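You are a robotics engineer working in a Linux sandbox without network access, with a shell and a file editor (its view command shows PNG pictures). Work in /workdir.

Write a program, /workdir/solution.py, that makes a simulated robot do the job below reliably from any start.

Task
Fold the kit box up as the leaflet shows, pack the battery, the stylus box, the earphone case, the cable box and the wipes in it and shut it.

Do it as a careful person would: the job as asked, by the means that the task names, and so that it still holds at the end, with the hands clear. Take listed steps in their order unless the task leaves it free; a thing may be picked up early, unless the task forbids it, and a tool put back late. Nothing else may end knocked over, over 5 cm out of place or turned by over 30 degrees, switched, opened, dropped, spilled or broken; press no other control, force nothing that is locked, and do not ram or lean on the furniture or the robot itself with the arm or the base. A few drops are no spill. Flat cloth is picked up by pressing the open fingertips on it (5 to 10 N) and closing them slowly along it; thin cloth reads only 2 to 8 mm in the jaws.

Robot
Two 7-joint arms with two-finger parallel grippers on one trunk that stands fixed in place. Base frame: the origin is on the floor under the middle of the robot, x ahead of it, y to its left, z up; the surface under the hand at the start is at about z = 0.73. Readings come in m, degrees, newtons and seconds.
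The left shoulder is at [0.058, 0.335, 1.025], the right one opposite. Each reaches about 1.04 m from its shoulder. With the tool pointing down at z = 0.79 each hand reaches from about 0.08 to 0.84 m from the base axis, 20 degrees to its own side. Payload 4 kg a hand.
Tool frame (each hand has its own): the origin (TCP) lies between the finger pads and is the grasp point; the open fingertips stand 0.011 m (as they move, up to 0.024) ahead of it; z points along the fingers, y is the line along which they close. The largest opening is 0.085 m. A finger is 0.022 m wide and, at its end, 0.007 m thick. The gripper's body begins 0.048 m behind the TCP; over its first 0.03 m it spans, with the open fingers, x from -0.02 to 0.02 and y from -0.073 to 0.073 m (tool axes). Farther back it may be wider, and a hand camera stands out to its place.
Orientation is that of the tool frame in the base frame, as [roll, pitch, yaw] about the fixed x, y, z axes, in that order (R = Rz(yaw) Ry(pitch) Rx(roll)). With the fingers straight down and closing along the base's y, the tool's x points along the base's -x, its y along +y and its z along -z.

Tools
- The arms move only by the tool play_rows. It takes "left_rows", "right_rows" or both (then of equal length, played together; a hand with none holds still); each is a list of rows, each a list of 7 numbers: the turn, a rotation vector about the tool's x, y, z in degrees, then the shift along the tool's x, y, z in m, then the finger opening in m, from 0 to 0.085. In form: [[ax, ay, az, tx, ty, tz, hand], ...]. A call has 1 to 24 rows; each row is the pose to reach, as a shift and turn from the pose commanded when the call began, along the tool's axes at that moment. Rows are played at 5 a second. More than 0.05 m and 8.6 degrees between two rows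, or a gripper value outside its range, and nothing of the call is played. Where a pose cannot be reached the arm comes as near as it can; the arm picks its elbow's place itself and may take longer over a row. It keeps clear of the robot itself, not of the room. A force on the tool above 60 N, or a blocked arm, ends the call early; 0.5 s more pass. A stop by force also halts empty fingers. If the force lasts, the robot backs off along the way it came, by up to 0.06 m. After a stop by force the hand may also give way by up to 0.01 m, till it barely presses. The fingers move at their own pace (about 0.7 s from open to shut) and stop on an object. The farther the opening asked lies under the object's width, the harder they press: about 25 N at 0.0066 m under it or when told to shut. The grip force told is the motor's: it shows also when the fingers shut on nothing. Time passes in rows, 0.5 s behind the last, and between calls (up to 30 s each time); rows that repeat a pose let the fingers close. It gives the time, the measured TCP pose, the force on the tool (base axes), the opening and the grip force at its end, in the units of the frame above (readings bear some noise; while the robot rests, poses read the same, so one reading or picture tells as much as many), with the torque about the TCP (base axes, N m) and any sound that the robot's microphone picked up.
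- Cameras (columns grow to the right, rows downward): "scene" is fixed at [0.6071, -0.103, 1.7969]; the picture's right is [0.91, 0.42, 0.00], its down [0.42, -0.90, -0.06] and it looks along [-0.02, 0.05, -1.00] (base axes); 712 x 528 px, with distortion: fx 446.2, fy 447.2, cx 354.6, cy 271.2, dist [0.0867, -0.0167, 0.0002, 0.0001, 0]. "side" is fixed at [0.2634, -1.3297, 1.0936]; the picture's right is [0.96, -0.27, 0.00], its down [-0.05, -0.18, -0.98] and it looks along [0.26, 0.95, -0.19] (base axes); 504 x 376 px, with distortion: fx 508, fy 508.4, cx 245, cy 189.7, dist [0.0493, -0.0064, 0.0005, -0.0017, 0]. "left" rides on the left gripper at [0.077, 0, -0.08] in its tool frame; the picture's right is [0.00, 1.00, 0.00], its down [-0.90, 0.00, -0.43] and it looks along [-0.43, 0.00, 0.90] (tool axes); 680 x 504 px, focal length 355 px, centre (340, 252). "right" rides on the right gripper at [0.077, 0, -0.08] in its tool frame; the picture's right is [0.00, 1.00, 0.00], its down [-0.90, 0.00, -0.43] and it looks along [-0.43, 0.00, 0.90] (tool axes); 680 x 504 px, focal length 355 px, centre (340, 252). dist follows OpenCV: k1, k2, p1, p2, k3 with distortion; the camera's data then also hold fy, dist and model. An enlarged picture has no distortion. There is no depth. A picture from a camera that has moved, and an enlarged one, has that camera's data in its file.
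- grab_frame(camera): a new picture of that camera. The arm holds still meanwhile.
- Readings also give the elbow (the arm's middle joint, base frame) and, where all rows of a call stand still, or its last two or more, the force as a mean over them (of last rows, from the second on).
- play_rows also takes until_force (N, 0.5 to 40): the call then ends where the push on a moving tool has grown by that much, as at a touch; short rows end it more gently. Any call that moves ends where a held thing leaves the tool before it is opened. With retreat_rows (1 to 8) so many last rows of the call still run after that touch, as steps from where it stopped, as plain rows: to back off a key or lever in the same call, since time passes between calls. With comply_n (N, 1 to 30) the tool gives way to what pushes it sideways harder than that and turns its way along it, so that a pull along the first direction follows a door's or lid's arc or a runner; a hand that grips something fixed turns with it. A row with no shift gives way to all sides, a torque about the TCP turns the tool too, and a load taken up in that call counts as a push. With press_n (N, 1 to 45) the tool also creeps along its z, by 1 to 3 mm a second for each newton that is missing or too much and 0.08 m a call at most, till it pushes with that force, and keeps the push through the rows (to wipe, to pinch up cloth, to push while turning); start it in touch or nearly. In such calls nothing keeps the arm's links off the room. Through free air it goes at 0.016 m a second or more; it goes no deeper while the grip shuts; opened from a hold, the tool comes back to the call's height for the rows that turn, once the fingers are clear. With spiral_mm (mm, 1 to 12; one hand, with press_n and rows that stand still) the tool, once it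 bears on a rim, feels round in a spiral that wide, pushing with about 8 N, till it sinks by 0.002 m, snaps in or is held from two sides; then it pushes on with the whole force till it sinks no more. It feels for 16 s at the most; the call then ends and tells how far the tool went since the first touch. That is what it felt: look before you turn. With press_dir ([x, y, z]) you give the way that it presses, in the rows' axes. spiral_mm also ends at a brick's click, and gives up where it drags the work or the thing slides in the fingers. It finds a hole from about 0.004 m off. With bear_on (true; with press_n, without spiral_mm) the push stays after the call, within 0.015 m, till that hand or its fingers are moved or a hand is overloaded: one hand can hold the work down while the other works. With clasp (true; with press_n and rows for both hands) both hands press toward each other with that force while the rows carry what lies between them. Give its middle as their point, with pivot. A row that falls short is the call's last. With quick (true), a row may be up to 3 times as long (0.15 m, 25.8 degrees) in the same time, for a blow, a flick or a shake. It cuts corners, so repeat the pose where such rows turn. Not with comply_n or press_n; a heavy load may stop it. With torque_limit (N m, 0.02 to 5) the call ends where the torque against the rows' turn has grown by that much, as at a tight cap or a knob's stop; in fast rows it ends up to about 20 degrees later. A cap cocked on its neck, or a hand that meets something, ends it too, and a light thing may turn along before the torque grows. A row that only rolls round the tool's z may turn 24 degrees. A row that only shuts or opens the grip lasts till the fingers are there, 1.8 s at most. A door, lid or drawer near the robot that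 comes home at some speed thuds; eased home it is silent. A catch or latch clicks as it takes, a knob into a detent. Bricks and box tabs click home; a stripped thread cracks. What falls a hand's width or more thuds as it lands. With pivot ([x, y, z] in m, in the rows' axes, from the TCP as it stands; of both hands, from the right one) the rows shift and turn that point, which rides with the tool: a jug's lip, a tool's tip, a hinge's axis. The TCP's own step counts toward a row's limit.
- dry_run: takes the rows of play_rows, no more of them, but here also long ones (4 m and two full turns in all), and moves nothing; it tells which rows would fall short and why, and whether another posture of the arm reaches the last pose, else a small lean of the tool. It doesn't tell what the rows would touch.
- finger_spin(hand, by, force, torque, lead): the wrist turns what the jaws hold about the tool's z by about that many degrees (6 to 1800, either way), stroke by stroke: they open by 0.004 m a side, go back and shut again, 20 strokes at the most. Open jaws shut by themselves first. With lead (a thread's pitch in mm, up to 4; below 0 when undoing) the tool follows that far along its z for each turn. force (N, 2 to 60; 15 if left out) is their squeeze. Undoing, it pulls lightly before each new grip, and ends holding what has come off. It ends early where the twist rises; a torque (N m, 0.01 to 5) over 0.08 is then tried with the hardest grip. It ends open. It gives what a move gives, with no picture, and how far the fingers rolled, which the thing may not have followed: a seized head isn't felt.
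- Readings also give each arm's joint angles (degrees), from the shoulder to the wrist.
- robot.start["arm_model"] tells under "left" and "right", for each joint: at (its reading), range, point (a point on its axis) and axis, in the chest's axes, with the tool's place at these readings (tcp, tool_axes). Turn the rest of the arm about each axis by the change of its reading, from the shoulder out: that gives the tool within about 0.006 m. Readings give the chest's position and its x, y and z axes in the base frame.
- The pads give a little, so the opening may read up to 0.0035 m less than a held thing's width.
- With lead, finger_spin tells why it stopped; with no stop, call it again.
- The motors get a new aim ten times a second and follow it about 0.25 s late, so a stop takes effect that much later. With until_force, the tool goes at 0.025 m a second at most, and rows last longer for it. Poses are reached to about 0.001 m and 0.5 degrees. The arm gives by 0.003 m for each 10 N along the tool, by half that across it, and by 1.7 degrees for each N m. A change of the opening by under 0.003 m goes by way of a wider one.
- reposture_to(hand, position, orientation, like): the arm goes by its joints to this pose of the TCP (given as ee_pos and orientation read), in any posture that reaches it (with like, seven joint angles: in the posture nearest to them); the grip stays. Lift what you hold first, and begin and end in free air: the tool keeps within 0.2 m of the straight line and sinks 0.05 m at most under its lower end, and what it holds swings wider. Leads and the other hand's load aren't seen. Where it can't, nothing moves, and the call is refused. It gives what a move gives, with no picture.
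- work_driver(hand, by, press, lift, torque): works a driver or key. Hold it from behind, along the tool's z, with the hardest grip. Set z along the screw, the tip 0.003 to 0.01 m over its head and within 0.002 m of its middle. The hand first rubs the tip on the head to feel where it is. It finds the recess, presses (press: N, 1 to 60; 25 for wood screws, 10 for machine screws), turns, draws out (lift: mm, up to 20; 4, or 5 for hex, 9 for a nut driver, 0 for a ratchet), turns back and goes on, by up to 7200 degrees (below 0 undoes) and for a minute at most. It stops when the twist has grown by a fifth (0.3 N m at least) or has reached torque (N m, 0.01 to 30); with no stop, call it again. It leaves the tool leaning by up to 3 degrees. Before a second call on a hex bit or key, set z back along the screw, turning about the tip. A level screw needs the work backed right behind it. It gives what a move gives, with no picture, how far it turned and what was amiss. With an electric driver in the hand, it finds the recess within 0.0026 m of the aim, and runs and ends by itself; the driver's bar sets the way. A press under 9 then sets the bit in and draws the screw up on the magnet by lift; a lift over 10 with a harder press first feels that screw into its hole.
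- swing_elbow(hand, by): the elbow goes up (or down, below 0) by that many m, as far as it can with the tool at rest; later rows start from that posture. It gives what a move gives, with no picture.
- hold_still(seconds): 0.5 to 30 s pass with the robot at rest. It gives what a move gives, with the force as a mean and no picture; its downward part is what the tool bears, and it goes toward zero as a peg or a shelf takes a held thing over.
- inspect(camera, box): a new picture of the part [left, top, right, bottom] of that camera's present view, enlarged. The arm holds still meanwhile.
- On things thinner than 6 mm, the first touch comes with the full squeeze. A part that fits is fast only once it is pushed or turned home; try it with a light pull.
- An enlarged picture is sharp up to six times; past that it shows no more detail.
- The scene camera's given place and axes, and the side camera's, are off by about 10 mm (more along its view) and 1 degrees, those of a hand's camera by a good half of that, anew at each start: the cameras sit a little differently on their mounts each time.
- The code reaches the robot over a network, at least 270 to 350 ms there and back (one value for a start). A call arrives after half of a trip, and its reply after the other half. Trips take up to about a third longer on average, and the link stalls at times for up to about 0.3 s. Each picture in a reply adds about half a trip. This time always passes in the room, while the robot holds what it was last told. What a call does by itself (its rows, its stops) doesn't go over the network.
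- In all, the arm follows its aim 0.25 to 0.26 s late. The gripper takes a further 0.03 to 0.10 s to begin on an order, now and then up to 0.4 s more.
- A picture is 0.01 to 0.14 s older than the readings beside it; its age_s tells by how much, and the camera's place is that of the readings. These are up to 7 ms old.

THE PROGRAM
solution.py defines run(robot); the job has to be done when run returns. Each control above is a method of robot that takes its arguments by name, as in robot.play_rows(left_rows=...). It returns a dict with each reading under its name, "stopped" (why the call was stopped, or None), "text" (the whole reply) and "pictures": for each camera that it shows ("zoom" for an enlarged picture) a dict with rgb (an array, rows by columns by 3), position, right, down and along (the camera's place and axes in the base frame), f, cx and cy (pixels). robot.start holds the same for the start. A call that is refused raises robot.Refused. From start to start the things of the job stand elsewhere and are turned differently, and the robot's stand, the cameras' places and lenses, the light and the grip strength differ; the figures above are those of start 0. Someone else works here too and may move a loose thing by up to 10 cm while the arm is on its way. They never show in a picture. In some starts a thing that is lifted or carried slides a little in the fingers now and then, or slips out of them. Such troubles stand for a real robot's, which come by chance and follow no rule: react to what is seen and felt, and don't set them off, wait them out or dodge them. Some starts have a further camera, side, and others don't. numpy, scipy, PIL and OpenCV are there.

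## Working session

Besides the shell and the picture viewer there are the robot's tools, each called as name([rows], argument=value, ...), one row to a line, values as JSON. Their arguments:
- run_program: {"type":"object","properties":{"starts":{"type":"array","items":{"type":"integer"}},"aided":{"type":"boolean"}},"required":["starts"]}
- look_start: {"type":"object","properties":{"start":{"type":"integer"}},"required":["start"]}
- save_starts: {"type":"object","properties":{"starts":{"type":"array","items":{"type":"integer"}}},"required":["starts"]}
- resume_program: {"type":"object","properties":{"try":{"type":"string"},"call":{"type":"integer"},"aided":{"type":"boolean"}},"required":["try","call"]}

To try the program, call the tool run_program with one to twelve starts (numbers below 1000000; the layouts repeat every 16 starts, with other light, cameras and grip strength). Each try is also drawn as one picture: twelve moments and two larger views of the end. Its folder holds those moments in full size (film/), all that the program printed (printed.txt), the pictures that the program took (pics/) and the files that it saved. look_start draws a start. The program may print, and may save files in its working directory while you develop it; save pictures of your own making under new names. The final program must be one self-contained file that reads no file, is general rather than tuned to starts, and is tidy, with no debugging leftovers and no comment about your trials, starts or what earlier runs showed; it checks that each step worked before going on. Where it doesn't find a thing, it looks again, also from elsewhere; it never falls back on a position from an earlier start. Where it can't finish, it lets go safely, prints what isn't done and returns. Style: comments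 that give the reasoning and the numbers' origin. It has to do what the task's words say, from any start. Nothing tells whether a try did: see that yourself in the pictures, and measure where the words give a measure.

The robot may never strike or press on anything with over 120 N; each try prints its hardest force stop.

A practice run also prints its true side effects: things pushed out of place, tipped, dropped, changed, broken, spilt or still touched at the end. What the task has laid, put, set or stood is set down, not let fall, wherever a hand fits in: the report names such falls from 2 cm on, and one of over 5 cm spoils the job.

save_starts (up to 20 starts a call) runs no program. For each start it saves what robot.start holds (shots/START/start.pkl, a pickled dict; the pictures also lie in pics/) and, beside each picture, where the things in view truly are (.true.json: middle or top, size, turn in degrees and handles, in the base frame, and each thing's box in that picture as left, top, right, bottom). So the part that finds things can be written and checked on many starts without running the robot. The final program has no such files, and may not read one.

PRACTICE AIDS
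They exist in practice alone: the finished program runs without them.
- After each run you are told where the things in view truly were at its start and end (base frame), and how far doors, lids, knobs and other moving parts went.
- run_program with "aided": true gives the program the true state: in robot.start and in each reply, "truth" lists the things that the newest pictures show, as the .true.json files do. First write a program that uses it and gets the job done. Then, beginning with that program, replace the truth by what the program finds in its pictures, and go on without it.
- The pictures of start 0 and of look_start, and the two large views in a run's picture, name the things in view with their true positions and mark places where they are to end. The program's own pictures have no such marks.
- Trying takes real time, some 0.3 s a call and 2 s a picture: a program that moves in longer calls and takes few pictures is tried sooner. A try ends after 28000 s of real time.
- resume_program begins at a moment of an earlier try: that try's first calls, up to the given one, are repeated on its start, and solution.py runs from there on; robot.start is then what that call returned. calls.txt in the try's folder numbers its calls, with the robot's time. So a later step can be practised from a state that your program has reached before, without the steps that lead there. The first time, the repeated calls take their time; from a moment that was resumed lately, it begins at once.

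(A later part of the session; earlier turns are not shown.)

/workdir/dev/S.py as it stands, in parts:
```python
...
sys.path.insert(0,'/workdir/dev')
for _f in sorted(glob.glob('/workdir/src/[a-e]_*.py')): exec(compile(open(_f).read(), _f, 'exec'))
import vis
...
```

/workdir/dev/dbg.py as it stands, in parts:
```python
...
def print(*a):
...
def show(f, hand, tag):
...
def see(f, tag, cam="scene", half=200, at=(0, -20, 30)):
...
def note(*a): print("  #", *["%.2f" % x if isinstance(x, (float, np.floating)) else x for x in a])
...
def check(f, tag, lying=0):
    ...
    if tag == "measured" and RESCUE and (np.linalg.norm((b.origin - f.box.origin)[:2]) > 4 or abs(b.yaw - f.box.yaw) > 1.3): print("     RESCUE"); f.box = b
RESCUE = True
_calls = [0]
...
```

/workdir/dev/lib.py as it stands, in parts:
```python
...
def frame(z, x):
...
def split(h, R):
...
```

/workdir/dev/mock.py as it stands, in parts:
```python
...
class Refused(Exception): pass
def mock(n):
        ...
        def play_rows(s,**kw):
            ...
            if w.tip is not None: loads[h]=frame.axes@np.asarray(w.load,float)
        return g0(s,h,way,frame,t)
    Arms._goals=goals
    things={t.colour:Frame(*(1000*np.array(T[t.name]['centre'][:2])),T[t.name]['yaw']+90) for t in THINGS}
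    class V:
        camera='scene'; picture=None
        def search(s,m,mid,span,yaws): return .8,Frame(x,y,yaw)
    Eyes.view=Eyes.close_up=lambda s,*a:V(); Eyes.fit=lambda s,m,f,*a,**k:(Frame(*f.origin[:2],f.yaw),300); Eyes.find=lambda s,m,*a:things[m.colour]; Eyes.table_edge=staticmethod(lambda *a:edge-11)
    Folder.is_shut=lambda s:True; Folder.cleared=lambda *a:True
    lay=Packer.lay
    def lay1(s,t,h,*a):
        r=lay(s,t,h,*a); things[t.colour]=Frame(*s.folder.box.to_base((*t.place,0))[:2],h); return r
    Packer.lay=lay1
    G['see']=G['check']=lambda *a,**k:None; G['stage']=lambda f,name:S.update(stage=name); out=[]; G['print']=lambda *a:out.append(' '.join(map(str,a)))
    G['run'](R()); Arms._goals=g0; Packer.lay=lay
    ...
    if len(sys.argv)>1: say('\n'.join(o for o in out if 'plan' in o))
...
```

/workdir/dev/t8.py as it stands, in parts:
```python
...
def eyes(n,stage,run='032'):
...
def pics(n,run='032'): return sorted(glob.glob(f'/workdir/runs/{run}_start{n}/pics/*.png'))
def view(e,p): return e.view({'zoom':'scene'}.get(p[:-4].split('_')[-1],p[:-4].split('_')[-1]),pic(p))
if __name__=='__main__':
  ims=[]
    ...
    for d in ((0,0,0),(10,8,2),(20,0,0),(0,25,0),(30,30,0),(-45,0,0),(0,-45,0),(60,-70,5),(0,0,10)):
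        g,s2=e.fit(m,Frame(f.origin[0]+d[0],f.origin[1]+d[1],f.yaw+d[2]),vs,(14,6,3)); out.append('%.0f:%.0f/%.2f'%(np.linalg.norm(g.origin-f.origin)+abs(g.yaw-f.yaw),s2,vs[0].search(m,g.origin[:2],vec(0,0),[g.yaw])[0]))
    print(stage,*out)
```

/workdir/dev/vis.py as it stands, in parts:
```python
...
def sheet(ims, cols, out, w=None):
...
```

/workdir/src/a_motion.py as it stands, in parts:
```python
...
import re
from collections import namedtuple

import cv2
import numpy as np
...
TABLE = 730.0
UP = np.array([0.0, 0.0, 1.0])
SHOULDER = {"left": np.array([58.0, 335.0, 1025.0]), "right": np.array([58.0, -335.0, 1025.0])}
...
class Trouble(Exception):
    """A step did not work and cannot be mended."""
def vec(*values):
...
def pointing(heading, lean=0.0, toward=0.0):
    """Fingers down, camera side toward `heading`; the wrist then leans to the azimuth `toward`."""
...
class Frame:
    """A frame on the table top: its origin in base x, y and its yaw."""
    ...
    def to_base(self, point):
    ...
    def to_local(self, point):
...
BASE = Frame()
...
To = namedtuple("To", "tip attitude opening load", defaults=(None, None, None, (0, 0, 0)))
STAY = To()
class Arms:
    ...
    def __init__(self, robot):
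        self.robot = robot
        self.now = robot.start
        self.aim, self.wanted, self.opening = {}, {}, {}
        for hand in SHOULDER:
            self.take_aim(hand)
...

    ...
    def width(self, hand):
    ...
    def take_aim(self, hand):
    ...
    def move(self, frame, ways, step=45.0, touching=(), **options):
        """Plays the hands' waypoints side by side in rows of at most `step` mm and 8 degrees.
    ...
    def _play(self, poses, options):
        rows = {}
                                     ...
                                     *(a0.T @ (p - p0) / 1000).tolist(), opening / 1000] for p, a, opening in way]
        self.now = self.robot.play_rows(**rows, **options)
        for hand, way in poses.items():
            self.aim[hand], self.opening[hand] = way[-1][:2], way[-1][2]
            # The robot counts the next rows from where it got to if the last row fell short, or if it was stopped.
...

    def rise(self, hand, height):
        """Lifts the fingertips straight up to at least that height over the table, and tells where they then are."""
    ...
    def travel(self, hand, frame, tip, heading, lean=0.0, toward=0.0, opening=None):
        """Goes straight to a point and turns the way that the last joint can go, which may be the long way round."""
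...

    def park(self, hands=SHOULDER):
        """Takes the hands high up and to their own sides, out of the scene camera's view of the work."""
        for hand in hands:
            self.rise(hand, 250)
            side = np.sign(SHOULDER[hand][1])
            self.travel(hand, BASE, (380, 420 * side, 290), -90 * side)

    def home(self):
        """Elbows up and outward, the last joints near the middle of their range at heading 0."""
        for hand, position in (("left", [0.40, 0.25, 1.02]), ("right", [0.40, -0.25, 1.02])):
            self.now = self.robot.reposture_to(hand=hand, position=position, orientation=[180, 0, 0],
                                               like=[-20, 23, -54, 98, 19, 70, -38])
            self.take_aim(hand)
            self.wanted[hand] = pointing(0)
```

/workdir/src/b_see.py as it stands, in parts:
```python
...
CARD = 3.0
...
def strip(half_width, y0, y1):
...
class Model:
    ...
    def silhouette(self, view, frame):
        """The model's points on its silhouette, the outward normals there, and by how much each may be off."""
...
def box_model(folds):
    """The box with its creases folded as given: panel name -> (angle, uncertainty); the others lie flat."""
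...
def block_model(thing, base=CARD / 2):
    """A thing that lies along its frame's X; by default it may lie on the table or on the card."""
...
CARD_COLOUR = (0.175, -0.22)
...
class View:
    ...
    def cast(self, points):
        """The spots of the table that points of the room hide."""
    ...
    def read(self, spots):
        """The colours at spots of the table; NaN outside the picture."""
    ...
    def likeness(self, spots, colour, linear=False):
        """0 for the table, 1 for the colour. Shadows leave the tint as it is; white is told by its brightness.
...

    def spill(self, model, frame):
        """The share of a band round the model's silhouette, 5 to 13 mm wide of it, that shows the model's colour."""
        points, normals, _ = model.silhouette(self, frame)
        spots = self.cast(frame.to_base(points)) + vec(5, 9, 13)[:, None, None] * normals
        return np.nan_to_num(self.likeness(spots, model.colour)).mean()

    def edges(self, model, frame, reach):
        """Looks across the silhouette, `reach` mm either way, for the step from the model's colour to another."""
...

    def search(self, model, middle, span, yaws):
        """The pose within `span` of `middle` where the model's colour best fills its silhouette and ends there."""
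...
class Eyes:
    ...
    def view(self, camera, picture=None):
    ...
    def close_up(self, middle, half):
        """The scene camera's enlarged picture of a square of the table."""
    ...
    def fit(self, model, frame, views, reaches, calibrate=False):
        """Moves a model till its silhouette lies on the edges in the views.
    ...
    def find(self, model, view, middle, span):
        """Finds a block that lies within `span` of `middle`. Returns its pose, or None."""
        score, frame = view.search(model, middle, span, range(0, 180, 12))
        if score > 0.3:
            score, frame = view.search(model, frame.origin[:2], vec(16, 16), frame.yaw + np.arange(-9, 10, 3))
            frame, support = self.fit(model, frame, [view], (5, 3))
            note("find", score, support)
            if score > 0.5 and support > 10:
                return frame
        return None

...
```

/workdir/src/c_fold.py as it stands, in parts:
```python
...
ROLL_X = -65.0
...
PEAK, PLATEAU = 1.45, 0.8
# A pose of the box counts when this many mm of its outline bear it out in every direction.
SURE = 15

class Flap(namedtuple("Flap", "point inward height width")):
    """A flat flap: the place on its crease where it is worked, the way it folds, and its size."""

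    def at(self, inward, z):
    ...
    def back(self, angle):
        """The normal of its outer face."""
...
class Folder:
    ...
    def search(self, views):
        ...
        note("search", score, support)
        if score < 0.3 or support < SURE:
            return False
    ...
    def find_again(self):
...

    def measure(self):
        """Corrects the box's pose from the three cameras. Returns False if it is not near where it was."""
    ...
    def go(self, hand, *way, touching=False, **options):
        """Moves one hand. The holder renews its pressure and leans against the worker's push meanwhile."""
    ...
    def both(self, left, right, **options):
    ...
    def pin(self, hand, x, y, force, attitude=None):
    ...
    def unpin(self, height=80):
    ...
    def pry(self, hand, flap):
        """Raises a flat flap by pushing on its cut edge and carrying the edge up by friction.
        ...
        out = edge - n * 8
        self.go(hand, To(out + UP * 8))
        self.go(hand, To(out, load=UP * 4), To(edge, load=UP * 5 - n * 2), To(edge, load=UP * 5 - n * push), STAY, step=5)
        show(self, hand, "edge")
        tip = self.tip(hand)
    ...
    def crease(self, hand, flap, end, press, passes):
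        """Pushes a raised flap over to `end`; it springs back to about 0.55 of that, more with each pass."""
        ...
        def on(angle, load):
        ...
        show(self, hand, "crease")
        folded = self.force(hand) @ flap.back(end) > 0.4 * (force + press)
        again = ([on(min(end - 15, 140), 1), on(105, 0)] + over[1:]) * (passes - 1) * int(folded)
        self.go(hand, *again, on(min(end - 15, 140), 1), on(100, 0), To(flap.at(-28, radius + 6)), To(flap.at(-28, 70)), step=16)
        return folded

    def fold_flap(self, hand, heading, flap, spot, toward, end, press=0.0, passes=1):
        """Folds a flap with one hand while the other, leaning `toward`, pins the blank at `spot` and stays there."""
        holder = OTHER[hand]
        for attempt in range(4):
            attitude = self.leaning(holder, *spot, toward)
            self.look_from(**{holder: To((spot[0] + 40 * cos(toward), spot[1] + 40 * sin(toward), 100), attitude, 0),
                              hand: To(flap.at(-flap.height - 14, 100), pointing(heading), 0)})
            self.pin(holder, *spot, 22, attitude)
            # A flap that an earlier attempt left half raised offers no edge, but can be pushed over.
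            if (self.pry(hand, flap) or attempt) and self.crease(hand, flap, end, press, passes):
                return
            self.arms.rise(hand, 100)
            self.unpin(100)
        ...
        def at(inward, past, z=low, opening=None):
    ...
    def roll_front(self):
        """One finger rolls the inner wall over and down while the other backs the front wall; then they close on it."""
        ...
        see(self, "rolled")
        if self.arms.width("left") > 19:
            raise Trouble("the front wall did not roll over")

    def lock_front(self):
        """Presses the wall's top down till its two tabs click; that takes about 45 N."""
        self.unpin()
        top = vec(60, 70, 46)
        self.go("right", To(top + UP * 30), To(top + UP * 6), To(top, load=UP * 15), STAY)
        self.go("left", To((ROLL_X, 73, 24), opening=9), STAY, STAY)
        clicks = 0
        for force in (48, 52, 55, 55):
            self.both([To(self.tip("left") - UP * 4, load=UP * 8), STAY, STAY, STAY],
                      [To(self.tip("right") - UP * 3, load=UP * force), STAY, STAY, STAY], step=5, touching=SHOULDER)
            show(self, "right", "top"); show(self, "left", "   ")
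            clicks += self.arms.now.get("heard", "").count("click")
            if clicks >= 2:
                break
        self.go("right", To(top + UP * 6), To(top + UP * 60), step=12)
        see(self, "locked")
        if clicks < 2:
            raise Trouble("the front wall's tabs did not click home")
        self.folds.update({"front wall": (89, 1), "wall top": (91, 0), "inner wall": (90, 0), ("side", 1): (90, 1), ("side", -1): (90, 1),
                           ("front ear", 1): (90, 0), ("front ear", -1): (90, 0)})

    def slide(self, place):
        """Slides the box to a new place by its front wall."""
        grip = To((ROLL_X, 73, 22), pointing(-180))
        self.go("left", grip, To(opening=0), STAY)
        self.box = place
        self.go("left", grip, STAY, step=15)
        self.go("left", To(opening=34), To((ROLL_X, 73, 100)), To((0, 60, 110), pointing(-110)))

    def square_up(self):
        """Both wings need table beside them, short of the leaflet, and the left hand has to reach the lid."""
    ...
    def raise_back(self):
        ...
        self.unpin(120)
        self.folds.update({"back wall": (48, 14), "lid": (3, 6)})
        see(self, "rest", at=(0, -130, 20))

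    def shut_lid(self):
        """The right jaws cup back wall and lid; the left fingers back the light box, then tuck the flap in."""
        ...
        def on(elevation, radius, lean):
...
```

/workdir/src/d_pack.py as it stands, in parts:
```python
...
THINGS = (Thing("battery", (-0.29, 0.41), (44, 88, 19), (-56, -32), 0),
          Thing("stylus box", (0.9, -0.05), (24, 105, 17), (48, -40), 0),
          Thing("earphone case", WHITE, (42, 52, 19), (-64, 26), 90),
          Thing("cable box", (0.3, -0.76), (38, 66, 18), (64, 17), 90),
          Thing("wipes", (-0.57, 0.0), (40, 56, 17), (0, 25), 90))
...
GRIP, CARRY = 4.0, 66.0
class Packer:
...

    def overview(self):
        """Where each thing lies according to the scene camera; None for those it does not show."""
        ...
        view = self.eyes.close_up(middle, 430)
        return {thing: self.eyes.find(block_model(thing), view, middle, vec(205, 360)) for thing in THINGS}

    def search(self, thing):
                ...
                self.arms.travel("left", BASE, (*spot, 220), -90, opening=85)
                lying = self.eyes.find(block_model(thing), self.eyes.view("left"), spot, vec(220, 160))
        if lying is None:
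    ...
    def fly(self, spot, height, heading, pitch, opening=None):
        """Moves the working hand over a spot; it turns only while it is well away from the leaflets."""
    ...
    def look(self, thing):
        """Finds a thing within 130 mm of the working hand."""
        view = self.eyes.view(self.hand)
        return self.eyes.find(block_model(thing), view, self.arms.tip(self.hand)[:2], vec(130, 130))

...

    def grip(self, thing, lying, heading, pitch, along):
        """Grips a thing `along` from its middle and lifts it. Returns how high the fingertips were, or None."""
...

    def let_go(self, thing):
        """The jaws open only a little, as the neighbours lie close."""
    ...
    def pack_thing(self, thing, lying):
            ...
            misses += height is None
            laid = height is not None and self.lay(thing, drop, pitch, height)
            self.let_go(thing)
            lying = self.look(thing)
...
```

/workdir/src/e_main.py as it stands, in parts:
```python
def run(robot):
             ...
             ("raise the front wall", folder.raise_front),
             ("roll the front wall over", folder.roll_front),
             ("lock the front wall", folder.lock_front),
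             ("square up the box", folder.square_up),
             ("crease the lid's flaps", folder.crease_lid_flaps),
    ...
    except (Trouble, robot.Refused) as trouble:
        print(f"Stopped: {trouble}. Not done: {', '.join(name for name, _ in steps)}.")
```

```bash
cd /workdir; sed -E 's/ [A-Z]+=-?0\b//g' runs/032_start12/log.txt | cut -c1-170 | sed -n '60,230p'
```

```text
     measured err [ 0.6 -0.8] -0.1 at [ 580. -200.] 0.1
pin l [ -45.3 -180.7    2.3] F [-0.1 -3.6 16.2] w0.0  t232
edge r [ 153.5 -202.3   -0. ] F [19.6 -0.   4.5] w0.0  t237
arc r [ 140.  -202.    29.9] F [ 9.5 -1.7  5.8] w0.0  t240
crease r [  97.4 -200.6    4.8] F [ 4.1  0.9 11.5] w0.0  t246
    wing LBE=97 LW=96 LS=90 RBE=101 RS=90 err [ 4. -1.] -0.1
  # measure 276.24 0.51 2.64 -0.01 -0.41
     measured err [ 0.2 -0.5] 0.0 at [ 580. -199.] -0.3
pin l [  47.8 -178.     2.3] F [-0.5 -0.4 17.1] w0.0  t265
edge r [-152.7 -198.3    0. ] F [-12.2  -0.5  -0.5] w0.0  t269
arc r [-141.2 -199.7   27.1] F [-13.6  -0.3   9.9] w0.0  t272
crease r [ -98.4 -199.8    4.5] F [ 1.8 -0.4 15.6] w0.0  t278
    wing LBE=97 LW=96 LS=90 RBE=101 RW=95 RS=90 err [-5. -2.] 1.1
  # measure 185.60 0.53 -3.83 -1.02 0.92
     measured err [ 1.  -0.3] -0.3 at [ 580. -200.] 0.6
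pin l [  -9.5 -170.6    2.1] F [-2.3 -0.7 17.4] w0.0  t298
edge r [  -1.6 -306.4   -0.2] F [ -2.5 -14.9   6.3] w0.0  t302
arc r [  -1.7 -289.7   31.7] F [ 2.  -9.9  7.4] w0.0  t305
crease r [  -0.9 -265.3   23.3] F [-0.2 -5.   0.2] w0.0  t310
    flap LBE=97 LW=96 LS=90 TF=61 RBE=101 RW=95 RS=90 err [ 1. -2.] 0.2
== raise the back wall t317
  # measure 281.95 0.71 -0.73 -0.46 0.13
     measured err [ 1.2 -1.7] -0.5 at [ 579. -198.] 0.8
pin l [-36.1   2.8   3. ] F [ 5.7 -2.2 18.1] w0.0  t329
pinch r [ 107.3 -210.5   16. ] F [ 2.8 -0.8 -0.6] w2.9  t332
lifted r [ 108.6 -151.   108.4] F [-0.4 -2.6 -1.8] w2.9  t335
    lifted BW=44 FW=90 IW=87 LW=99 LID=5 RBE=101 RFE=90 RS=90 WT=93 err [ 0. -0.] 0.0
    let go BW=11 FW=90 IW=87 LFE=90 TF=61 RBE=101 RFE=90 RS=90 WT=93 err [2. 1.] 0.0
back r [  1.8 -72.1 169.5] F [ 0.1 -0.7 -1.1] w0.0  t346
    back BW=88 FW=90 IW=87 LID=10 TF=61 RBE=101 RFE=90 RS=90 WT=93 err [2. 1.] 0.0
    rest BW=36 FW=89 IW=87 LFE=90 TF=61 RBE=101 RFE=90 RS=90 WT=92 err [1. 2.] 0.0
== pack the things t355
  # find 0.77 103.74
  # find 0.79 36.38
  # find 0.79 27.94
  # find 0.91 65.22
  # find 0.78 101.13
  # measure 137.62 0.75 0.24 1.44 -0.13
     measured err [1.1 0.9] 0.1 at [ 578. -199.] 0.6
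  # lies battery -100.49 190.10 -24.71
  # lies stylus box -72.57 280.45 17.50
  # lies earphone case 174.75 140.30 77.75
  # lies cable box 54.40 282.07 -45.81
  # lies wipes 170.69 268.75 3.37
  # plan battery right -24.07 0.64 0
  # find 0.70 64.67
     battery err [-1.5  1. ] -0.0 z 0.739 tilt 0
grip r [-94.4 188.7   9.9] F [-0.4  0.4 -0.5] w44.0  t382
STOP stopped in row 1 (right hand): the held thing left the tool; the commanded pose is now the measured one
  # find 0.57 79.01
     battery err [-1.1  0. ] -0.3 z 0.739 tilt 0
  # plan battery right -24.73 0.64 0
  # find 0.71 63.11
     battery err [-1.1  0.9] -0.2 z 0.739 tilt 0
grip r [-98.9 192.7   5.9] F [0.1 0.5 0.6] w44.1  t398
  # held 194.82 0.75 -0.41 0.18
down r [-57.7 -28.7   7.1] F [-0.6  0.3 -1.4] w44.1  t407
  # find 0.52 68.52
     battery err [-0.3  0. ] 0.1 z 0.742 tilt 0
  # lies battery -57.97 -28.51 0.29
  # plan stylus box right 18.14 0.64 0
  # find 0.71 21.30
     stylus box err [-0.6 -0.2] -0.1 z 0.738 tilt 0
grip r [-72.1 284.3   1.8] F [ 0.6 -0.9 -0.4] w23.5  t420
  # held 44.31 -2.17 -0.83 -0.09
down r [ 48.9 -33.    4.1] F [ 0.5  0.1 -0.6] w23.5 stopped in row 2 (right hand): t430
  # find 0.45 39.85
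     stylus box none z 0.741 tilt 0
  # find 0.76 66.40
  # find 0.61 23.78
  # find 0.76 27.84
  # find 0.91 65.23
  # find 0.78 101.37
  # plan stylus box right 0.46 0.64 0
  # find 0.48 28.56
     stylus box none z 0.741 tilt 0
  # find 0.76 66.77
  # find 0.61 24.05
  # find 0.76 27.88
  # find 0.91 65.21
  # find 0.78 101.24
  # plan stylus box right 0.42 0.64 0
  # find 0.46 38.56
     stylus box none z 0.741 tilt 0
  # find 0.76 66.56
  # find 0.61 24.37
  # find 0.76 27.74
  # find 0.91 65.21
  # find 0.78 101.31
  # plan stylus box right 0.47 0.64 0
  # find 0.44 30.16
     stylus box none z 0.741 tilt 0
  # find 0.76 66.83
  # find 0.61 24.19
  # find 0.76 27.86
  # find 0.91 65.23
  # find 0.78 101.29
  # plan stylus box right 0.42 0.64 0
  # find 0.47 34.46
     stylus box none z 0.741 tilt 0
  # find 0.76 66.71
  # find 0.61 23.80
  # find 0.76 27.89
  # find 0.91 65.23
  # find 0.79 101.24
  # plan stylus box right 0.43 0.64 0
  # find 0.45 24.37
     stylus box none z 0.741 tilt 0
  # find 0.76 66.14
  # find 0.61 23.98
  # find 0.76 27.92
  # find 0.91 65.23
  # find 0.79 101.25
  # plan stylus box right 0.43 0.64 0
  # find 0.47 36.45
     stylus box none z 0.741 tilt 0
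  # find 0.76 66.72
  # find 0.61 24.44
  # find 0.76 27.66
  # find 0.91 65.22
  # find 0.78 101.30
  # plan stylus box right 0.44 0.64 0
  # find 0.46 28.41
     stylus box none z 0.741 tilt 0
  # find 0.76 66.02
  # find 0.61 23.96
  # find 0.76 27.85
  # find 0.91 65.23
  # find 0.78 101.28
  # plan stylus box right 180.42 180.64 0
  # find 0.68 38.02
     stylus box err [-1.5  1.3] -0.6 z 0.741 tilt 0
grip r [ 51.5 -34.4  12.2] F [0.9 0.5 0.6] w23.7  t540
  # held 46.13 0.08 1.08 0.97
down r [ 50.6 -42.4  13.5] F [-0.1 -0.2 -0.3] w23.7  t548
  # find 0.66 39.40
     stylus box err [-0.9  0.8] -0.0 z 0.741 tilt 0
  # lies stylus box 51.53 -43.52 0.38
  # plan earphone case left -11.61 -89.36 20
  # find 0.75 76.36
     earphone case err [-1.6 -1.3] 0.5 z 0.739 tilt 0
grip l [174.1 142.8   2.6] F [-0.  -0.1 -1. ] w41.7  t568
  # held 77.10 -0.50 -3.60 -0.30
down l [-61.1  25.3   5.7] F [ 0.3 -0.7 -0.6] w41.7  t579
  # find 0.51 58.69
     earphone case err [1.2 1.6] 1.1 z 0.742 tilt 0
  # lies earphone case -61.88 22.96 -0.76
  # plan cable box right 44.82 90.64 4
  # find 0.75 32.40
     cable box err [0.9 0.6] 0.2 z 0.739 tilt 0
grip r [ 54.8 279.3  12.8] F [-0.5  0.1 -0.9] w37.8  t599
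STOP stopped in row 6 (right hand): the held thing left the tool; the commanded pose is now the measured one
     cable box none z 0.739 tilt 0
  # find 0.75 62.44
  # find 0.60 23.15
  # find 0.72 71.38
  # find 0.90 64.63
  # find 0.78 101.21
  # plan cable box right 48.92 90.64 0
  # find 0.76 69.20
     cable box err [-0.3 -0.8] 0.2 z 0.739 tilt 0
grip r [ 53.7 278.1   6.7] F [ 0.3  0.5 -0.3] w38.1  t625
  # held 182.78 -4.89 -0.08 -0.04
down r [60.6 28.5  7.3] F [ 0.2 -0.8 -0.2] w38.1  t634
  # find 0.56 37.54
     cable box err [0.5 1.6] -0.0 z 0.742 tilt 0
  # lies cable box 58.86 23.66 0.37
  # plan wipes left -85.99 -89.36 16
  # find 0.78 72.07
     wipes err [-0.2  1. ] -0.2 z 0.738 tilt 0
grip l [172.  272.6   6.3] F [ 0.1  0.5 -0.4] w40.1  t653
```

```bash
cd /workdir; python3 - <<'E'
import re
p='src/b_see.py'; s=open(p).read()
old=s[s.index("    def spill(self"):s.index("    def edges(self")]
new='''    def spill(self, model, frame):
        """The share of a band, 5 to 13 mm outside the model's silhouette, that shows the model's colour."""
        points, normals, doubt = model.silhouette(self, frame)
        spots = self.cast(frame.to_base(points)) + (vec(5, 9, 13)[:, None] + doubt)[..., None] * normals
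        return np.nan_to_num(self.likeness(spots, model.colour)).mean()

'''
s=s.replace(old,new); open(p,'w').write(s)
E
cat > dev/t9.py <<'E'
from t8 import *
def triples(n,run='032'):
    P=pics(n,run); k=[p[:-4].split('_')[-1] for p in P]
    return [P[i:i+3] for i in range(len(P)-2) if k[i:i+3]==['zoom','left','right']]
def first(n,run='032'):
    out={}; c=0; name=None
    for l in open(f'/workdir/runs/{run}_start{n}/log.txt'):
        if l.startswith('=='): name=l[3:].rsplit(' t',1)[0].replace(' ','_').replace("'","")
        if '# measure' in l:
            out.setdefault(name,c); c+=1
    return out
if __name__=='__main__':
  for n in map(int,sys.argv[1:]):
    T=triples(n)
    for stage,k in first(n).items():
        e,st=eyes(n,stage); 
        if 'back wall' in st['folds']: st['folds']['back wall']=(38,8)
        m=box_model(st['folds']); vs=[view(e,p) for p in T[k]]
        f,sup=e.fit(m,Frame(*st['box']),vs,(14,6,3)); out=[]
        for d in ((0,0,0),(20,0,0),(0,25,0),(30,30,0),(-45,0,0),(0,-45,0),(60,-70,5),(0,0,10),(15,10,12)):
            g,s2=e.fit(m,Frame(f.origin[0]+d[0],f.origin[1]+d[1],f.yaw+d[2]),vs,(14,6,3)); out.append('%.0f:%.0f/%.2f'%(np.linalg.norm(g.origin-f.origin)+3*abs(g.yaw-f.yaw),s2,vs[0].spill(m,g)))
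        print(n,stage[:18],*out, 'search %.2f'%vs[0].search(m,f.origin[:2],vec(0,0),[f.yaw])[0])
E
cd dev; time python3 t9.py 12 4 0
```

```text
12 fold_up_the_sides_ 0:795/0.00 0:794/0.00 1:804/0.00 63:67/0.40 44:27/0.14 26:38/0.21 87:-0/0.44 0:793/0.00 19:12/0.19 search 0.77
12 raise_the_front_wa 0:438/0.00 0:437/0.00 29:50/0.15 44:11/0.37 50:20/0.14 44:25/0.16 129:24/0.26 3:223/0.00 2:53/0.00 search 0.65
12 crease_the_lids_fl 0:160/0.00 0:162/0.00 0:160/0.00 42:13/0.14 34:4/0.24 16:5/0.20 109:0/0.18 2:143/0.00 50:18/0.11 search 0.71
12 raise_the_back_wal 0:282/0.00 0:311/0.00 25:23/0.17 41:10/0.34 50:6/0.21 36:24/0.02 124:0/0.30 0:284/0.00 2:214/0.00 search 0.73
12 pack_the_things 0:150/0.00 0:148/0.00 2:137/0.00 42:0/0.41 33:3/0.25 30:1/0.21 107:0/0.42 0:150/0.00 2:98/0.00 search 0.96
12 shut_the_lid 0:235/0.00 1:236/0.00 11:1/0.00 61:1/0.38 41:22/0.23 28:3/0.21 124:2/0.30 0:240/0.00 0:240/0.00 search 0.76
4 fold_up_the_sides_ 0:703/0.00 0:705/0.00 2:670/0.00 62:39/0.43 44:34/0.10 17:12/0.23 102:51/0.39 0:691/0.00 2:349/0.00 search 0.81
4 raise_the_front_wa 0:500/0.00 0:500/0.00 15:38/0.14 57:31/0.40 50:17/0.16 32:30/0.27 119:1/0.52 1:523/0.00 7:21/0.06 search 0.78
4 crease_the_lids_fl 0:181/0.00 0:181/0.00 0:182/0.00 51:9/0.38 45:0/0.27 19:7/0.16 114:3/0.17 4:64/0.02 41:23/0.26 search 0.62
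4 raise_the_back_wal 0:353/0.10 2:260/0.10 21:9/0.26 44:12/0.34 36:14/0.25 44:40/0.21 125:0/0.40 0:350/0.10 2:263/0.10 search 0.78
4 pack_the_things 0:88/0.10 8:11/0.17 0:87/0.10 55:-0/0.32 36:8/0.27 50:3/0.39 107:0/0.48 0:88/0.10 0:88/0.10 search 0.83
4 shut_the_lid 0:116/0.10 13:39/0.24 0:113/0.10 69:1/0.38 45:22/0.25 33:5/0.35 98:17/0.28 0:116/0.10 0:115/0.10 search 0.64
0 fold_up_the_sides_ 0:817/0.00 0:818/0.00 0:816/0.00 43:48/0.26 44:51/0.42 22:13/0.14 99:62/0.31 0:808/0.00 58:71/0.20 search 0.69
0 raise_the_front_wa 0:449/0.00 0:441/0.00 0:452/0.00 30:16/0.22 47:19/0.37 50:59/0.39 121:32/0.34 0:451/0.00 3:297/0.00 search 0.72
real	0m37.795s
user	0m58.973s
sys	0m0.184s
```

```bash
cd /workdir; cp -r src dev/src_ctx5; python3 - <<'E'
def sub(p, old, new, count=1):
    s=open(p).read(); assert old in s, (p, old[:60]); open(p,'w').write(s.replace(old,new,count))
def between(p,a,b,new):
    s=open(p).read(); i=s.index(a); j=s.index(b,i) if b else len(s); open(p,'w').write(s[:i]+new+s[j:])
A,B,C,D,E=['src/'+n for n in ('a_motion.py','b_see.py','c_fold.py','d_pack.py','e_main.py')]

# ---- motion
sub(A,"        self.now = robot.start\n","        self.now = robot.start\n        self.clicks = 0\n")
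sub(A,"        self.now = self.robot.play_rows(**rows, **options)\n","        self.now = self.robot.play_rows(**rows, **options)\n        self.clicks += self.now.get(\"heard\", \"\").count(\"click\")\n")
between(A,"    def park(","    def home(",'''    def park(self, hands=SHOULDER):
        """Takes the hands high up and to their own sides, out of the scene camera's view of the work."""
        for hand in hands:
            self.rise(hand, 250)
        self.move(BASE, {hand: [To((380, 420 * np.sign(SHOULDER[hand][1]), 290))] for hand in hands})

    def withdraw(self):
        """Sets down by touch whatever is in the jaws, lets go of it and lifts the hands clear."""
        for hand in SHOULDER:
            self.take_aim(hand)
        for hand in SHOULDER:
            if self.width(hand) > self.opening[hand] + 1.5:
                self.move(BASE, {hand: [To((*self.tip(hand)[:2], 2))]}, until_force=4)
                self.move(BASE, {hand: [To(opening=min(85, self.width(hand) + 12)), STAY, STAY]})
            self.rise(hand, 200)

''')

# ---- folding
between(C,"# A pose of the box counts","class Flap","\n\n")
sub(C,"        if score < 0.3 or support < SURE:","        if score < 0.3 or support < 15:")
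between(C,"    def measure(self)","    def go(",'''    def measure(self, strict=True):
        """Corrects the box's pose from the three cameras. Returns False if it is not near where it was.

        A true fit rests on 80 mm of edge or more and has no card outside its outline. A false one rests
        on 70 mm at the most, and a tenth or more of the band round it is card.
        """
        views = [self.eyes.close_up(self.box.to_base((0, -60, 0))[:2], 300), self.eyes.view("left"), self.eyes.view("right")]
        model, before = box_model(self.folds), self.box
        self.box, support = self.eyes.fit(model, before, views, (14, 6, 3), calibrate=not self.folds)
        note("measure", support, views[0].spill(model, self.box), *before.to_local(self.box.origin)[:2], self.box.yaw - before.yaw)
        check(self, "measured")
        if support < (30 + 500 * views[0].spill(model, self.box) if strict else 15):
            self.find_again()
            return False
        return np.linalg.norm(self.box.origin - before.origin) + 3 * abs(self.box.yaw - before.yaw) < 20

    def look_from(self, **poses):
        """Brings the hands to poses over the box and measures it; if it has moved, they follow it and look again."""
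        for attempt in range(5):
            self.arms.move(self.box, {hand: [pose] for hand, pose in poses.items()})
            if self.measure(strict=attempt < 2):
                return
        raise Trouble("the box cannot be measured")

''')
sub(C,'''        self.go(hand, To(out + UP * 8))
        self.go(hand, To(out, load=UP * 4), To(edge, load=UP * 5 - n * 2), To(edge, load=UP * 5 - n * push), STAY, step=5)
''','''        # The push is built up in stages, each from the forces then felt, so that the fingertips stay on the table.
        self.go(hand, To(out + UP * 8))
        self.go(hand, To(out, load=UP * 6), STAY, step=5)
        self.go(hand, To(edge, load=UP * 6 - n * 2), To(edge, load=UP * 6 - n * 8), STAY, step=5, touching=True)
        show(self, hand, "half")
        self.go(hand, To(self.tip(hand) * (1, 1, 0), load=UP * 6 - n * push), STAY, step=5, touching=True)
''')
between(C,"        folded = self.force(hand) @ flap.back(end)","    def fold_flap(",'''        again = ([on(min(end - 15, 140), 1), on(105, 0)] + over[1:]) * (passes - 1)
        self.go(hand, *again, on(min(end - 15, 140), 1), on(100, 0), To(flap.at(-28, radius + 6)), To(flap.at(-28, 70)), step=16)

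    def stands(self, hand, flap):
        """Whether the hand's camera sees the table where the outer third of the flap lay."""
        spots = self.box.to_base([flap.at(-share * flap.height, 0) + np.cross(UP, flap.n) * aside
                                  for share in (0.65, 0.75, 0.85) for aside in range(-25, 26, 5)])
        card = np.nan_to_num(self.eyes.view(hand).likeness(spots[:, :2], CARD_COLOUR)).mean()
        note("stands", card)
        return card < 0.4

''')
sub(C,'''            if (self.pry(hand, flap) or attempt) and self.crease(hand, flap, end, press, passes):
                return
''','''            if self.pry(hand, flap) or attempt:
                self.crease(hand, flap, end, press, passes)
                if self.stands(hand, flap):
                    return
''')
sub(C,'''        if self.arms.width("left") > 19:
            raise Trouble("the front wall did not roll over")
''','')
between(C,"    def lock_front(self)","    def slide(",'''    def lock_front(self):
        """Presses the wall's top down till its two tabs click; that takes about 45 N."""
        self.unpin()
        top = vec(60, 70, 46)
        self.go("right", To(top + UP * 30), To(top + UP * 6), To(top, load=UP * 15), STAY)
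        self.go("left", To((ROLL_X, 73, 24), opening=9), STAY, STAY)
        for force in (48, 52, 55, 55):
            self.both([To(self.tip("left") - UP * 4, load=UP * 8), STAY, STAY, STAY],
                      [To(self.tip("right") - UP * 3, load=UP * force), STAY, STAY, STAY], step=5, touching=SHOULDER)
            show(self, "right", "top"); show(self, "left", "   ")
            if self.arms.clicks >= 2:
                break
        self.go("right", To(top + UP * 6), To(top + UP * 60), step=12)
        see(self, "locked")

    def close_front(self):
        """Rolls the front wall over the ears and locks it; without both clicks it is rolled anew."""
        for _ in range(3):
            self.roll_front()
            self.lock_front()
            if self.arms.clicks >= 2:
                self.folds.update({"front wall": (89, 1), "wall top": (91, 0), "inner wall": (90, 0)})
                for side in (1, -1):
                    self.folds.update({("side", side): (90, 1), ("front ear", side): (90, 0)})
                return
            self.pin("right", 0, -50, 22)
            self.go("left", To(opening=44), STAY, To((ROLL_X, 85, 110)))
        raise Trouble("the front wall's tabs did not click home")

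''')
sub(C,'"back wall": (48, 14), "lid": (3, 6)','"back wall": (38, 8), "lid": (3, 6)')
sub(C,"    def shut_lid(self):","    def lower_lid(self):")
open(C,'a').write('''
    def is_shut(self):
        """Seen at a slant from behind, a lid that gapes by 10 mm stands out 14 mm past the shut box's outline."""
        self.arms.travel("right", self.box, (0, -130, 220), -75, 35, -75)
        self.go("right", To((0, -120, 160)))
        views = [self.eyes.close_up(self.box.origin[:2], 300), self.eyes.view("left"), self.eyes.view("right")]
        self.go("right", To((0, -130, 220)))
        model = box_model({**self.folds, "back wall": (89, 1), "lid": (92, 2), "tuck flap": (87, 0),
                           ("back ear", 1): (93, 0), ("back ear", -1): (93, 0)})
        box, support = self.eyes.fit(model, self.box, views, (14, 6, 3))
        note("shut", support, *[view.spill(model, box) for view in views], *self.box.to_local(box.origin)[:2])
        return max(view.spill(model, box) for view in views) < 0.06

    def shut_lid(self):
        for _ in range(3):
            self.lower_lid()
            if self.is_shut():
                return
            self.folds.update({"back wall": (65, 25), "lid": (55, 35)})
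        raise Trouble("the lid does not stay shut")
''')

# ---- packing
between(D,"    def grip(self","    def let_go(",'''    def descend(self, spot, height, attitude=None):
        """Comes down to within 22 mm of `height`, slowly so that the arm settles, and the rest of the way by touch."""
        arms, hand = self.arms, self.hand
        return (arms.move(BASE, {hand: [To(spot + UP * (height + 52), attitude), To(spot + UP * (height + 22)), STAY]}, step=15)
                and arms.move(BASE, {hand: [To(spot + UP * height), STAY]}, until_force=4))

    def grip(self, thing, lying, heading, pitch, along):
        """Grips a thing `along` from its middle and lifts it. Returns how high the fingertips were, or None."""
        arms, hand = self.arms, self.hand
        spot = lying.to_base((along, 0, 0)) - UP * TABLE
        arrived = self.descend(spot, GRIP, pointing(heading, pitch, heading + 180))
        height = GRIP if arrived else arms.tip(hand)[2] - TABLE + 1
        arms.move(BASE, {hand: [To(spot + UP * height, opening=thing.size[0] - 9), STAY, STAY]})
        show(self.folder, hand, "grip"); note("aim", *self.folder.box.to_local(spot)[:2])
        height = arms.tip(hand)[2] - TABLE
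        if arms.width(hand) < thing.size[0] - 6:
            return None
        return height if arms.move(BASE, {hand: [To(spot + UP * (height + CARRY - GRIP))]}, step=20) else None

    def lay(self, thing, heading, pitch, height):
        """Carries the thing to its place and sets it down by touch; a look shows whether it has slid in the fingers."""
        arms, hand = self.arms, self.hand
        place = self.folder.box.to_base((*thing.place, 0)) - UP * TABLE
        if not self.fly(place, height + CARRY - GRIP, heading, pitch):
            return False
        tip = BASE.to_local(arms.tip(hand))
        held, support = self.eyes.fit(block_model(thing, tip[2] - height), Frame(*tip[:2], heading), [self.eyes.view(hand)], (20, 8, 3))
        note("held", support, *Frame(*tip[:2], heading).to_local(held.origin)[:2], held.yaw - heading)
        if support > 8:
            place[:2] += tip[:2] - held.origin[:2]
        self.descend(place, height + CARD - 4)
        show(self.folder, hand, "down")
        return True

''')
sub(D,'''            laid = height is not None and self.lay(thing, drop, pitch, height)
''','''            # A thing that lands high has either slid down in the fingers or come to rest on a neighbour.
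            laid = (height is not None and self.lay(thing, drop, pitch, height)
                    and self.arms.tip(hand)[2] - TABLE - height < CARD + 8 + 2 * attempt)
''')
sub(B,"if score > 0.5 and support > 10:","if score > 0.35 and support > 10:")
sub(B,"        if score > 0.3:\n","        if score > 0.25:\n")
sub(E,'''             ("roll the front wall over", folder.roll_front),
             ("lock the front wall", folder.lock_front),
''','''             ("roll and lock the front wall", folder.close_front),
''')
sub(E,"""for name, _ in steps)}.")
""","""for name, _ in steps)}.")
        with suppress(Trouble, robot.Refused):
            folder.arms.withdraw()
""")
sub(A,"from collections import namedtuple\n","from collections import namedtuple\nfrom contextlib import suppress\n")
sub('dev/dbg.py',"RESCUE = True","RESCUE = False")
sub('dev/mock.py',"Folder.cleared","Folder.stands")
sub('dev/mock.py',"        camera='scene'; picture=None\n","        camera='scene'; picture=None\n        def spill(s,*a): return 0\n")
E
sed -n 1,12p src/c_fold.py; dev/mk full; python3 dev/mock.py
```

```text
# The shut fingers are 12 mm thick and 22 mm wide at their end.
FACE = 6.0
# Where the left hand works the front wall: far enough from the middle to leave room for the right hand.
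ROLL_X = -65.0
# Moment per mm of crease (N mm/mm): a peak as it breaks, at 15 to 20 degrees, then a plateau.
PEAK, PLATEAU = 1.45, 0.8


class Flap(namedtuple("Flap", "point inward height width")):
    """A flat flap: the place on its crease where it is worked, the way it folds, and its size."""
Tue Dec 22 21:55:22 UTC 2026
0 The box is folded, packed and shut. 422s crease the lid close 9
1 The box is folded, packed and shut. 440s crease the lid close 3
2 The box is folded, packed and shut. 432s crease the lid close 8
3 The box is folded, packed and shut. 426s crease the lid close 9
4 The box is folded, packed and shut. 415s crease the lid close 8
5 The box is folded, packed and shut. 412s crease the lid close 9
6 The box is folded, packed and shut. 407s crease the lid close 8
7 The box is folded, packed and shut. 408s crease the lid close 8
8 The box is folded, packed and shut. 406s crease the lid close 8
9 The box is folded, packed and shut. 411s crease the lid close 9
10 The box is folded, packed and shut. 412s crease the lid close 9
11 The box is folded, packed and shut. 412s crease the lid close 8
12 The box is folded, packed and shut. 434s pack the thing left lean 20
13 The box is folded, packed and shut. 421s crease the lid close 9
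14 The box is folded, packed and shut. 425s crease the lid close 9
15 The box is folded, packed and shut. 410s crease the lid close 9
```

```bash
cd /workdir/dev; cat > t10.py <<'E'
from t9 import *
n=int(sys.argv[1]); e,st=eyes(n,'pack_the_things'); box=Frame(*st['box']); T=triples(n); F=first(n)
P=pics(n); P=P[P.index(T[F['pack_the_things']][0])-1:P.index(T[F['shut_the_lid']][0])]
last=None; z=0
for p in P:
    v=view(e,p); out=[]
    if 'zoom' in p:
        z+=1
        if z>2 and p!=P[-4]: continue
        mid,span=vec(st['edge']+205,box.origin[1]+200),vec(205,360)
    else:
        a=v.axes; tip=v.position+a.T@vec(0,25,127)*1; mid,span=tip[:2],vec(130,130)
        if v.position[2]>1050: continue
    for t in THINGS:
        m=block_model(t); s,f=v.search(m,mid,span,range(0,180,12)); sup=0
        if s>0.15:
            s,f=v.search(m,f.origin[:2],vec(16,16),f.yaw+np.arange(-9,10,3)); f,sup=e.fit(m,f,[v],(5,3))
        out.append('%.2f/%3.0f(%4.0f,%4.0f)'%(s,sup,*box.to_local(f.origin)[:2]) if s>0.15 else ' '*19)
    print(p[-13:-4].strip('/').ljust(9),*out)
E
time python3 t10.py 12
```

```text
209_zoom  0.80/104(-100, 192) 0.81/ 36( -72, 282) 0.79/ 28( 175, 141) 1.00/ 65(  55, 283) 0.82/101( 172, 270)
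210_zoom  0.63/  0( -86, 185) 0.40/  0( -46, 290) 0.74/ 27( 175, 141) 0.71/ -0(  44, 273)                    
215_right 0.74/ 65( -97, 191) 0.75/  0( -62, 283) 0.49/ 19(-207, 225) 0.25/  0(  17, 258)                    
223_right 0.55/ 79( -97, 193) 0.88/ 45( -70, 282) 0.77/ 62(-211, 148) 0.19/  0( -22,  73)                    
226_right 0.75/ 61( -97, 192) 0.75/ 23( -70, 281) 0.50/ 17(-209, 227) 0.25/  0(  15, 261)                    
233_right 0.54/ 33( -57, -22)                     0.28/  7(-194, -68) 0.29/  0(-119,  60)                    
237_right 0.47/ 69( -58, -27)                     0.32/ 25(-186,   9) 0.29/  0(-117,  66)                    
240_right                     0.81/ 21( -70, 282) 0.66/ 26(-196, 215) 0.27/  0(  45, 275)                    
247_right                     0.44/ 21(  35, -32)                     0.26/ 15(  85,  86)                    
251_right 0.56/ 46( -58, -27) 0.69/ 40(  48, -32)                     0.15/  2(  84,  82)                    
257_right 0.58/ 46( -58, -27) 0.69/ 35(  48, -32)                     0.20/ -0(  96, -75)                    
264_right 0.55/ 47( -59, -28) 0.71/ 41(  48, -32)                     0.20/ -0(  98, -73)                    
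270_right 0.57/ 48( -59, -28) 0.69/ 34(  48, -32)                     0.18/  4(  83,  85)                    
277_right 0.56/ 47( -58, -28) 0.71/ 34(  48, -32)                     0.19/  4(  84,  85)                    
283_right 0.58/ 47( -58, -28) 0.70/ 24(  48, -32)                     0.19/  0(  97, -77)                    
290_right 0.57/  0( -67, -28) 0.71/ 38(  48, -32)                     0.21/ -0(  95, -76)                    
296_right 0.57/ 47( -59, -28) 0.68/ 27(  48, -32)                     0.18/  8(  83,  85)                    
303_right 0.41/ 17( -59, -28) 0.85/ 38(  50, -33)                     0.33/  0( 128, -30)                    
309_right 0.41/ -0( -43, -28) 0.46/ 25( 132, -30)                     0.21/ -0( 111,  86)                    
313_right 0.39/ 19( -58, -28) 0.85/ 39(  52, -42)                     0.29/  0( 126, -42)                    
319_left                                          0.75/ 76( 178, 142) 0.22/  0( 103,  27) 0.83/ 76( 172, 270)
326_left  0.81/ 85( -57, -27) 0.83/ -0(  50, -42) 0.76/ 52( -70,  31) 0.19/ -0(-110,   9)                    
330_left  0.79/ 87( -57, -27) 0.86/ 22(  51, -42) 0.51/ 40( -62,  23) 0.20/ -0(-110,   5)                    
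336_right                                         0.29/ 14(  22, 322) 0.91/ 36(  55, 283) 0.83/ 43( 172, 269)
343_right 0.23/  0( -60, -13) 0.69/ 22(  50, -44) 0.53/ 36( -75,  18)                                        
349_right                                         0.25/  0(  32, 324) 0.92/ 69(  58, 272) 0.84/ 41( 172, 269)
357_right 0.60/ 48( -56, -26)                     0.59/ 13( -76,  21) 0.58/ 61(  65,   9)                    
361_right 0.59/ 16( -63, -28) 0.65/ 14(  46, -43) 0.58/ 35( -74,  13) 0.78/ 40(  59,  25)                    
366_left                                          0.20/ -0( 273, 154)                     0.82/ 72( 172, 269)
374_left  0.47/ 68( -57, -27) 0.85/ 48(  50, -42) 0.72/ 47( -61,  25) 0.70/ 63(  60,  27) 0.51/ 41(  -1,  75)
378_left  0.49/ 61( -57, -27) 0.83/ 39(  50, -42) 0.74/ 44( -65,  25) 0.72/ 50(  60,  26) 0.82/ 72(  -0,  28)
381_zoom  0.74/ 62( -58, -28) 0.83/ 21(  51, -44) 0.69/ 71( -61,  22) 0.80/ 63(  60,  25) 0.77/ 62(   0,  27)
real	0m9.922s
user	0m9.915s
sys	0m0.144s
```

```bash
cd /workdir/dev; python3 -c "
import vis,cv2
ims=[cv2.imread('/workdir/runs/032_start12/pics/'+n+'.png')[...,::-1] for n in ('223_right','209_zoom','330_left','374_left')]
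ims=[cv2.resize(i,(680,504)) for i in ims]
vis.sheet(ims,2,'/workdir/tmp.png')"
```

```text
(no output)
```

View /workdir/tmp.png

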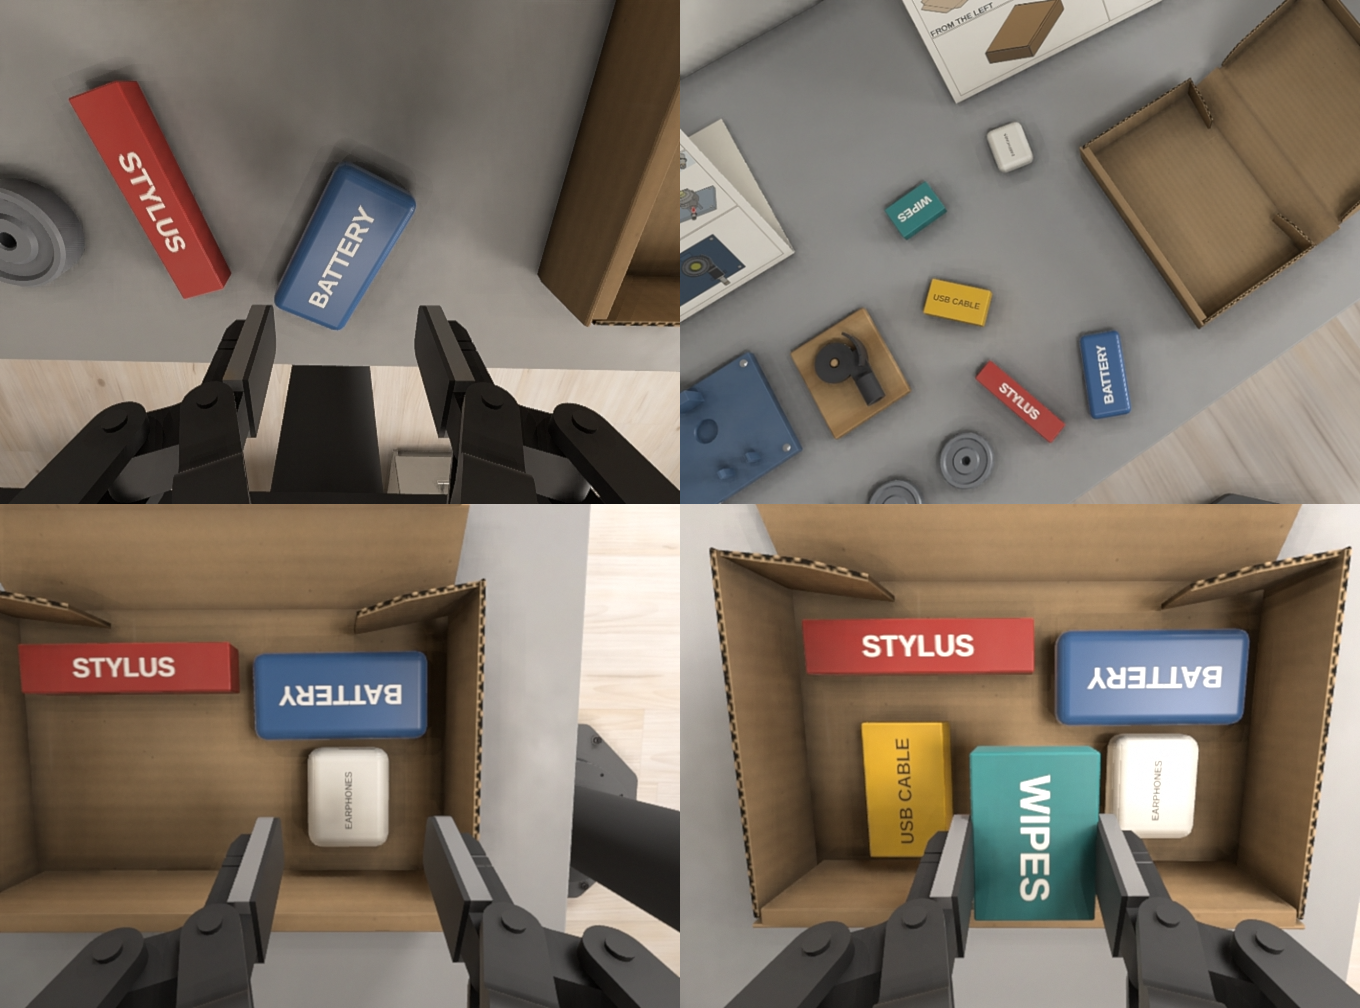

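```bash
cd /workdir; cat > dev/ed.py <<'E'
def sub(p, old, new, count=1):
    s=open(p).read(); assert old in s, (p, old[:60]); open(p,'w').write(s.replace(old,new,count))
def between(p,a,b,new):
    s=open(p).read(); i=s.index(a); j=s.index(b,i) if b else len(s); open(p,'w').write(s[:i]+new+s[j:])
A,B,C,D,E=['/workdir/src/'+n for n in ('a_motion.py','b_see.py','c_fold.py','d_pack.py','e_main.py')]
E
cd dev; python3 - <<'E'
from ed import *
sub(D,'''    def overview(self):''','''    def find(self, thing, view, middle, span):
        """Looks only between the table's edge and the leaflets: they, and a pale floor, could pass for the white case."""
        low, high = np.clip([middle[0] - span[0], middle[0] + span[0]], self.folder.table_edge + 20, self.folder.table_edge + 405)
        return self.eyes.find(block_model(thing), view, vec((low + high) / 2, middle[1]), vec((high - low) / 2, span[1]))

    def overview(self):''')
sub(D,"self.eyes.find(block_model(thing), view, middle, vec(205, 360))","self.find(thing, view, middle, (205, 360))")
sub(D,'''self.eyes.find(block_model(thing), self.eyes.view("left"), spot, vec(220, 160))''','''self.find(thing, self.eyes.view("left"), spot, (220, 160))''')
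sub(D,'''        view = self.eyes.view(self.hand)
        return self.eyes.find(block_model(thing), view, self.arms.tip(self.hand)[:2], vec(130, 130))''','''        return self.find(thing, self.eyes.view(self.hand), self.arms.tip(self.hand), (130, 130))''')
E
cd ..; dev/mk full; python3 dev/mock.py 7 | tail -1 >/dev/null; python3 dev/mock.py | head -3
```

```text
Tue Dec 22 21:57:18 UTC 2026
0 The box is folded, packed and shut. 422s crease the lid close 9
1 The box is folded, packed and shut. 440s crease the lid close 3
2 The box is folded, packed and shut. 432s crease the lid close 8
```

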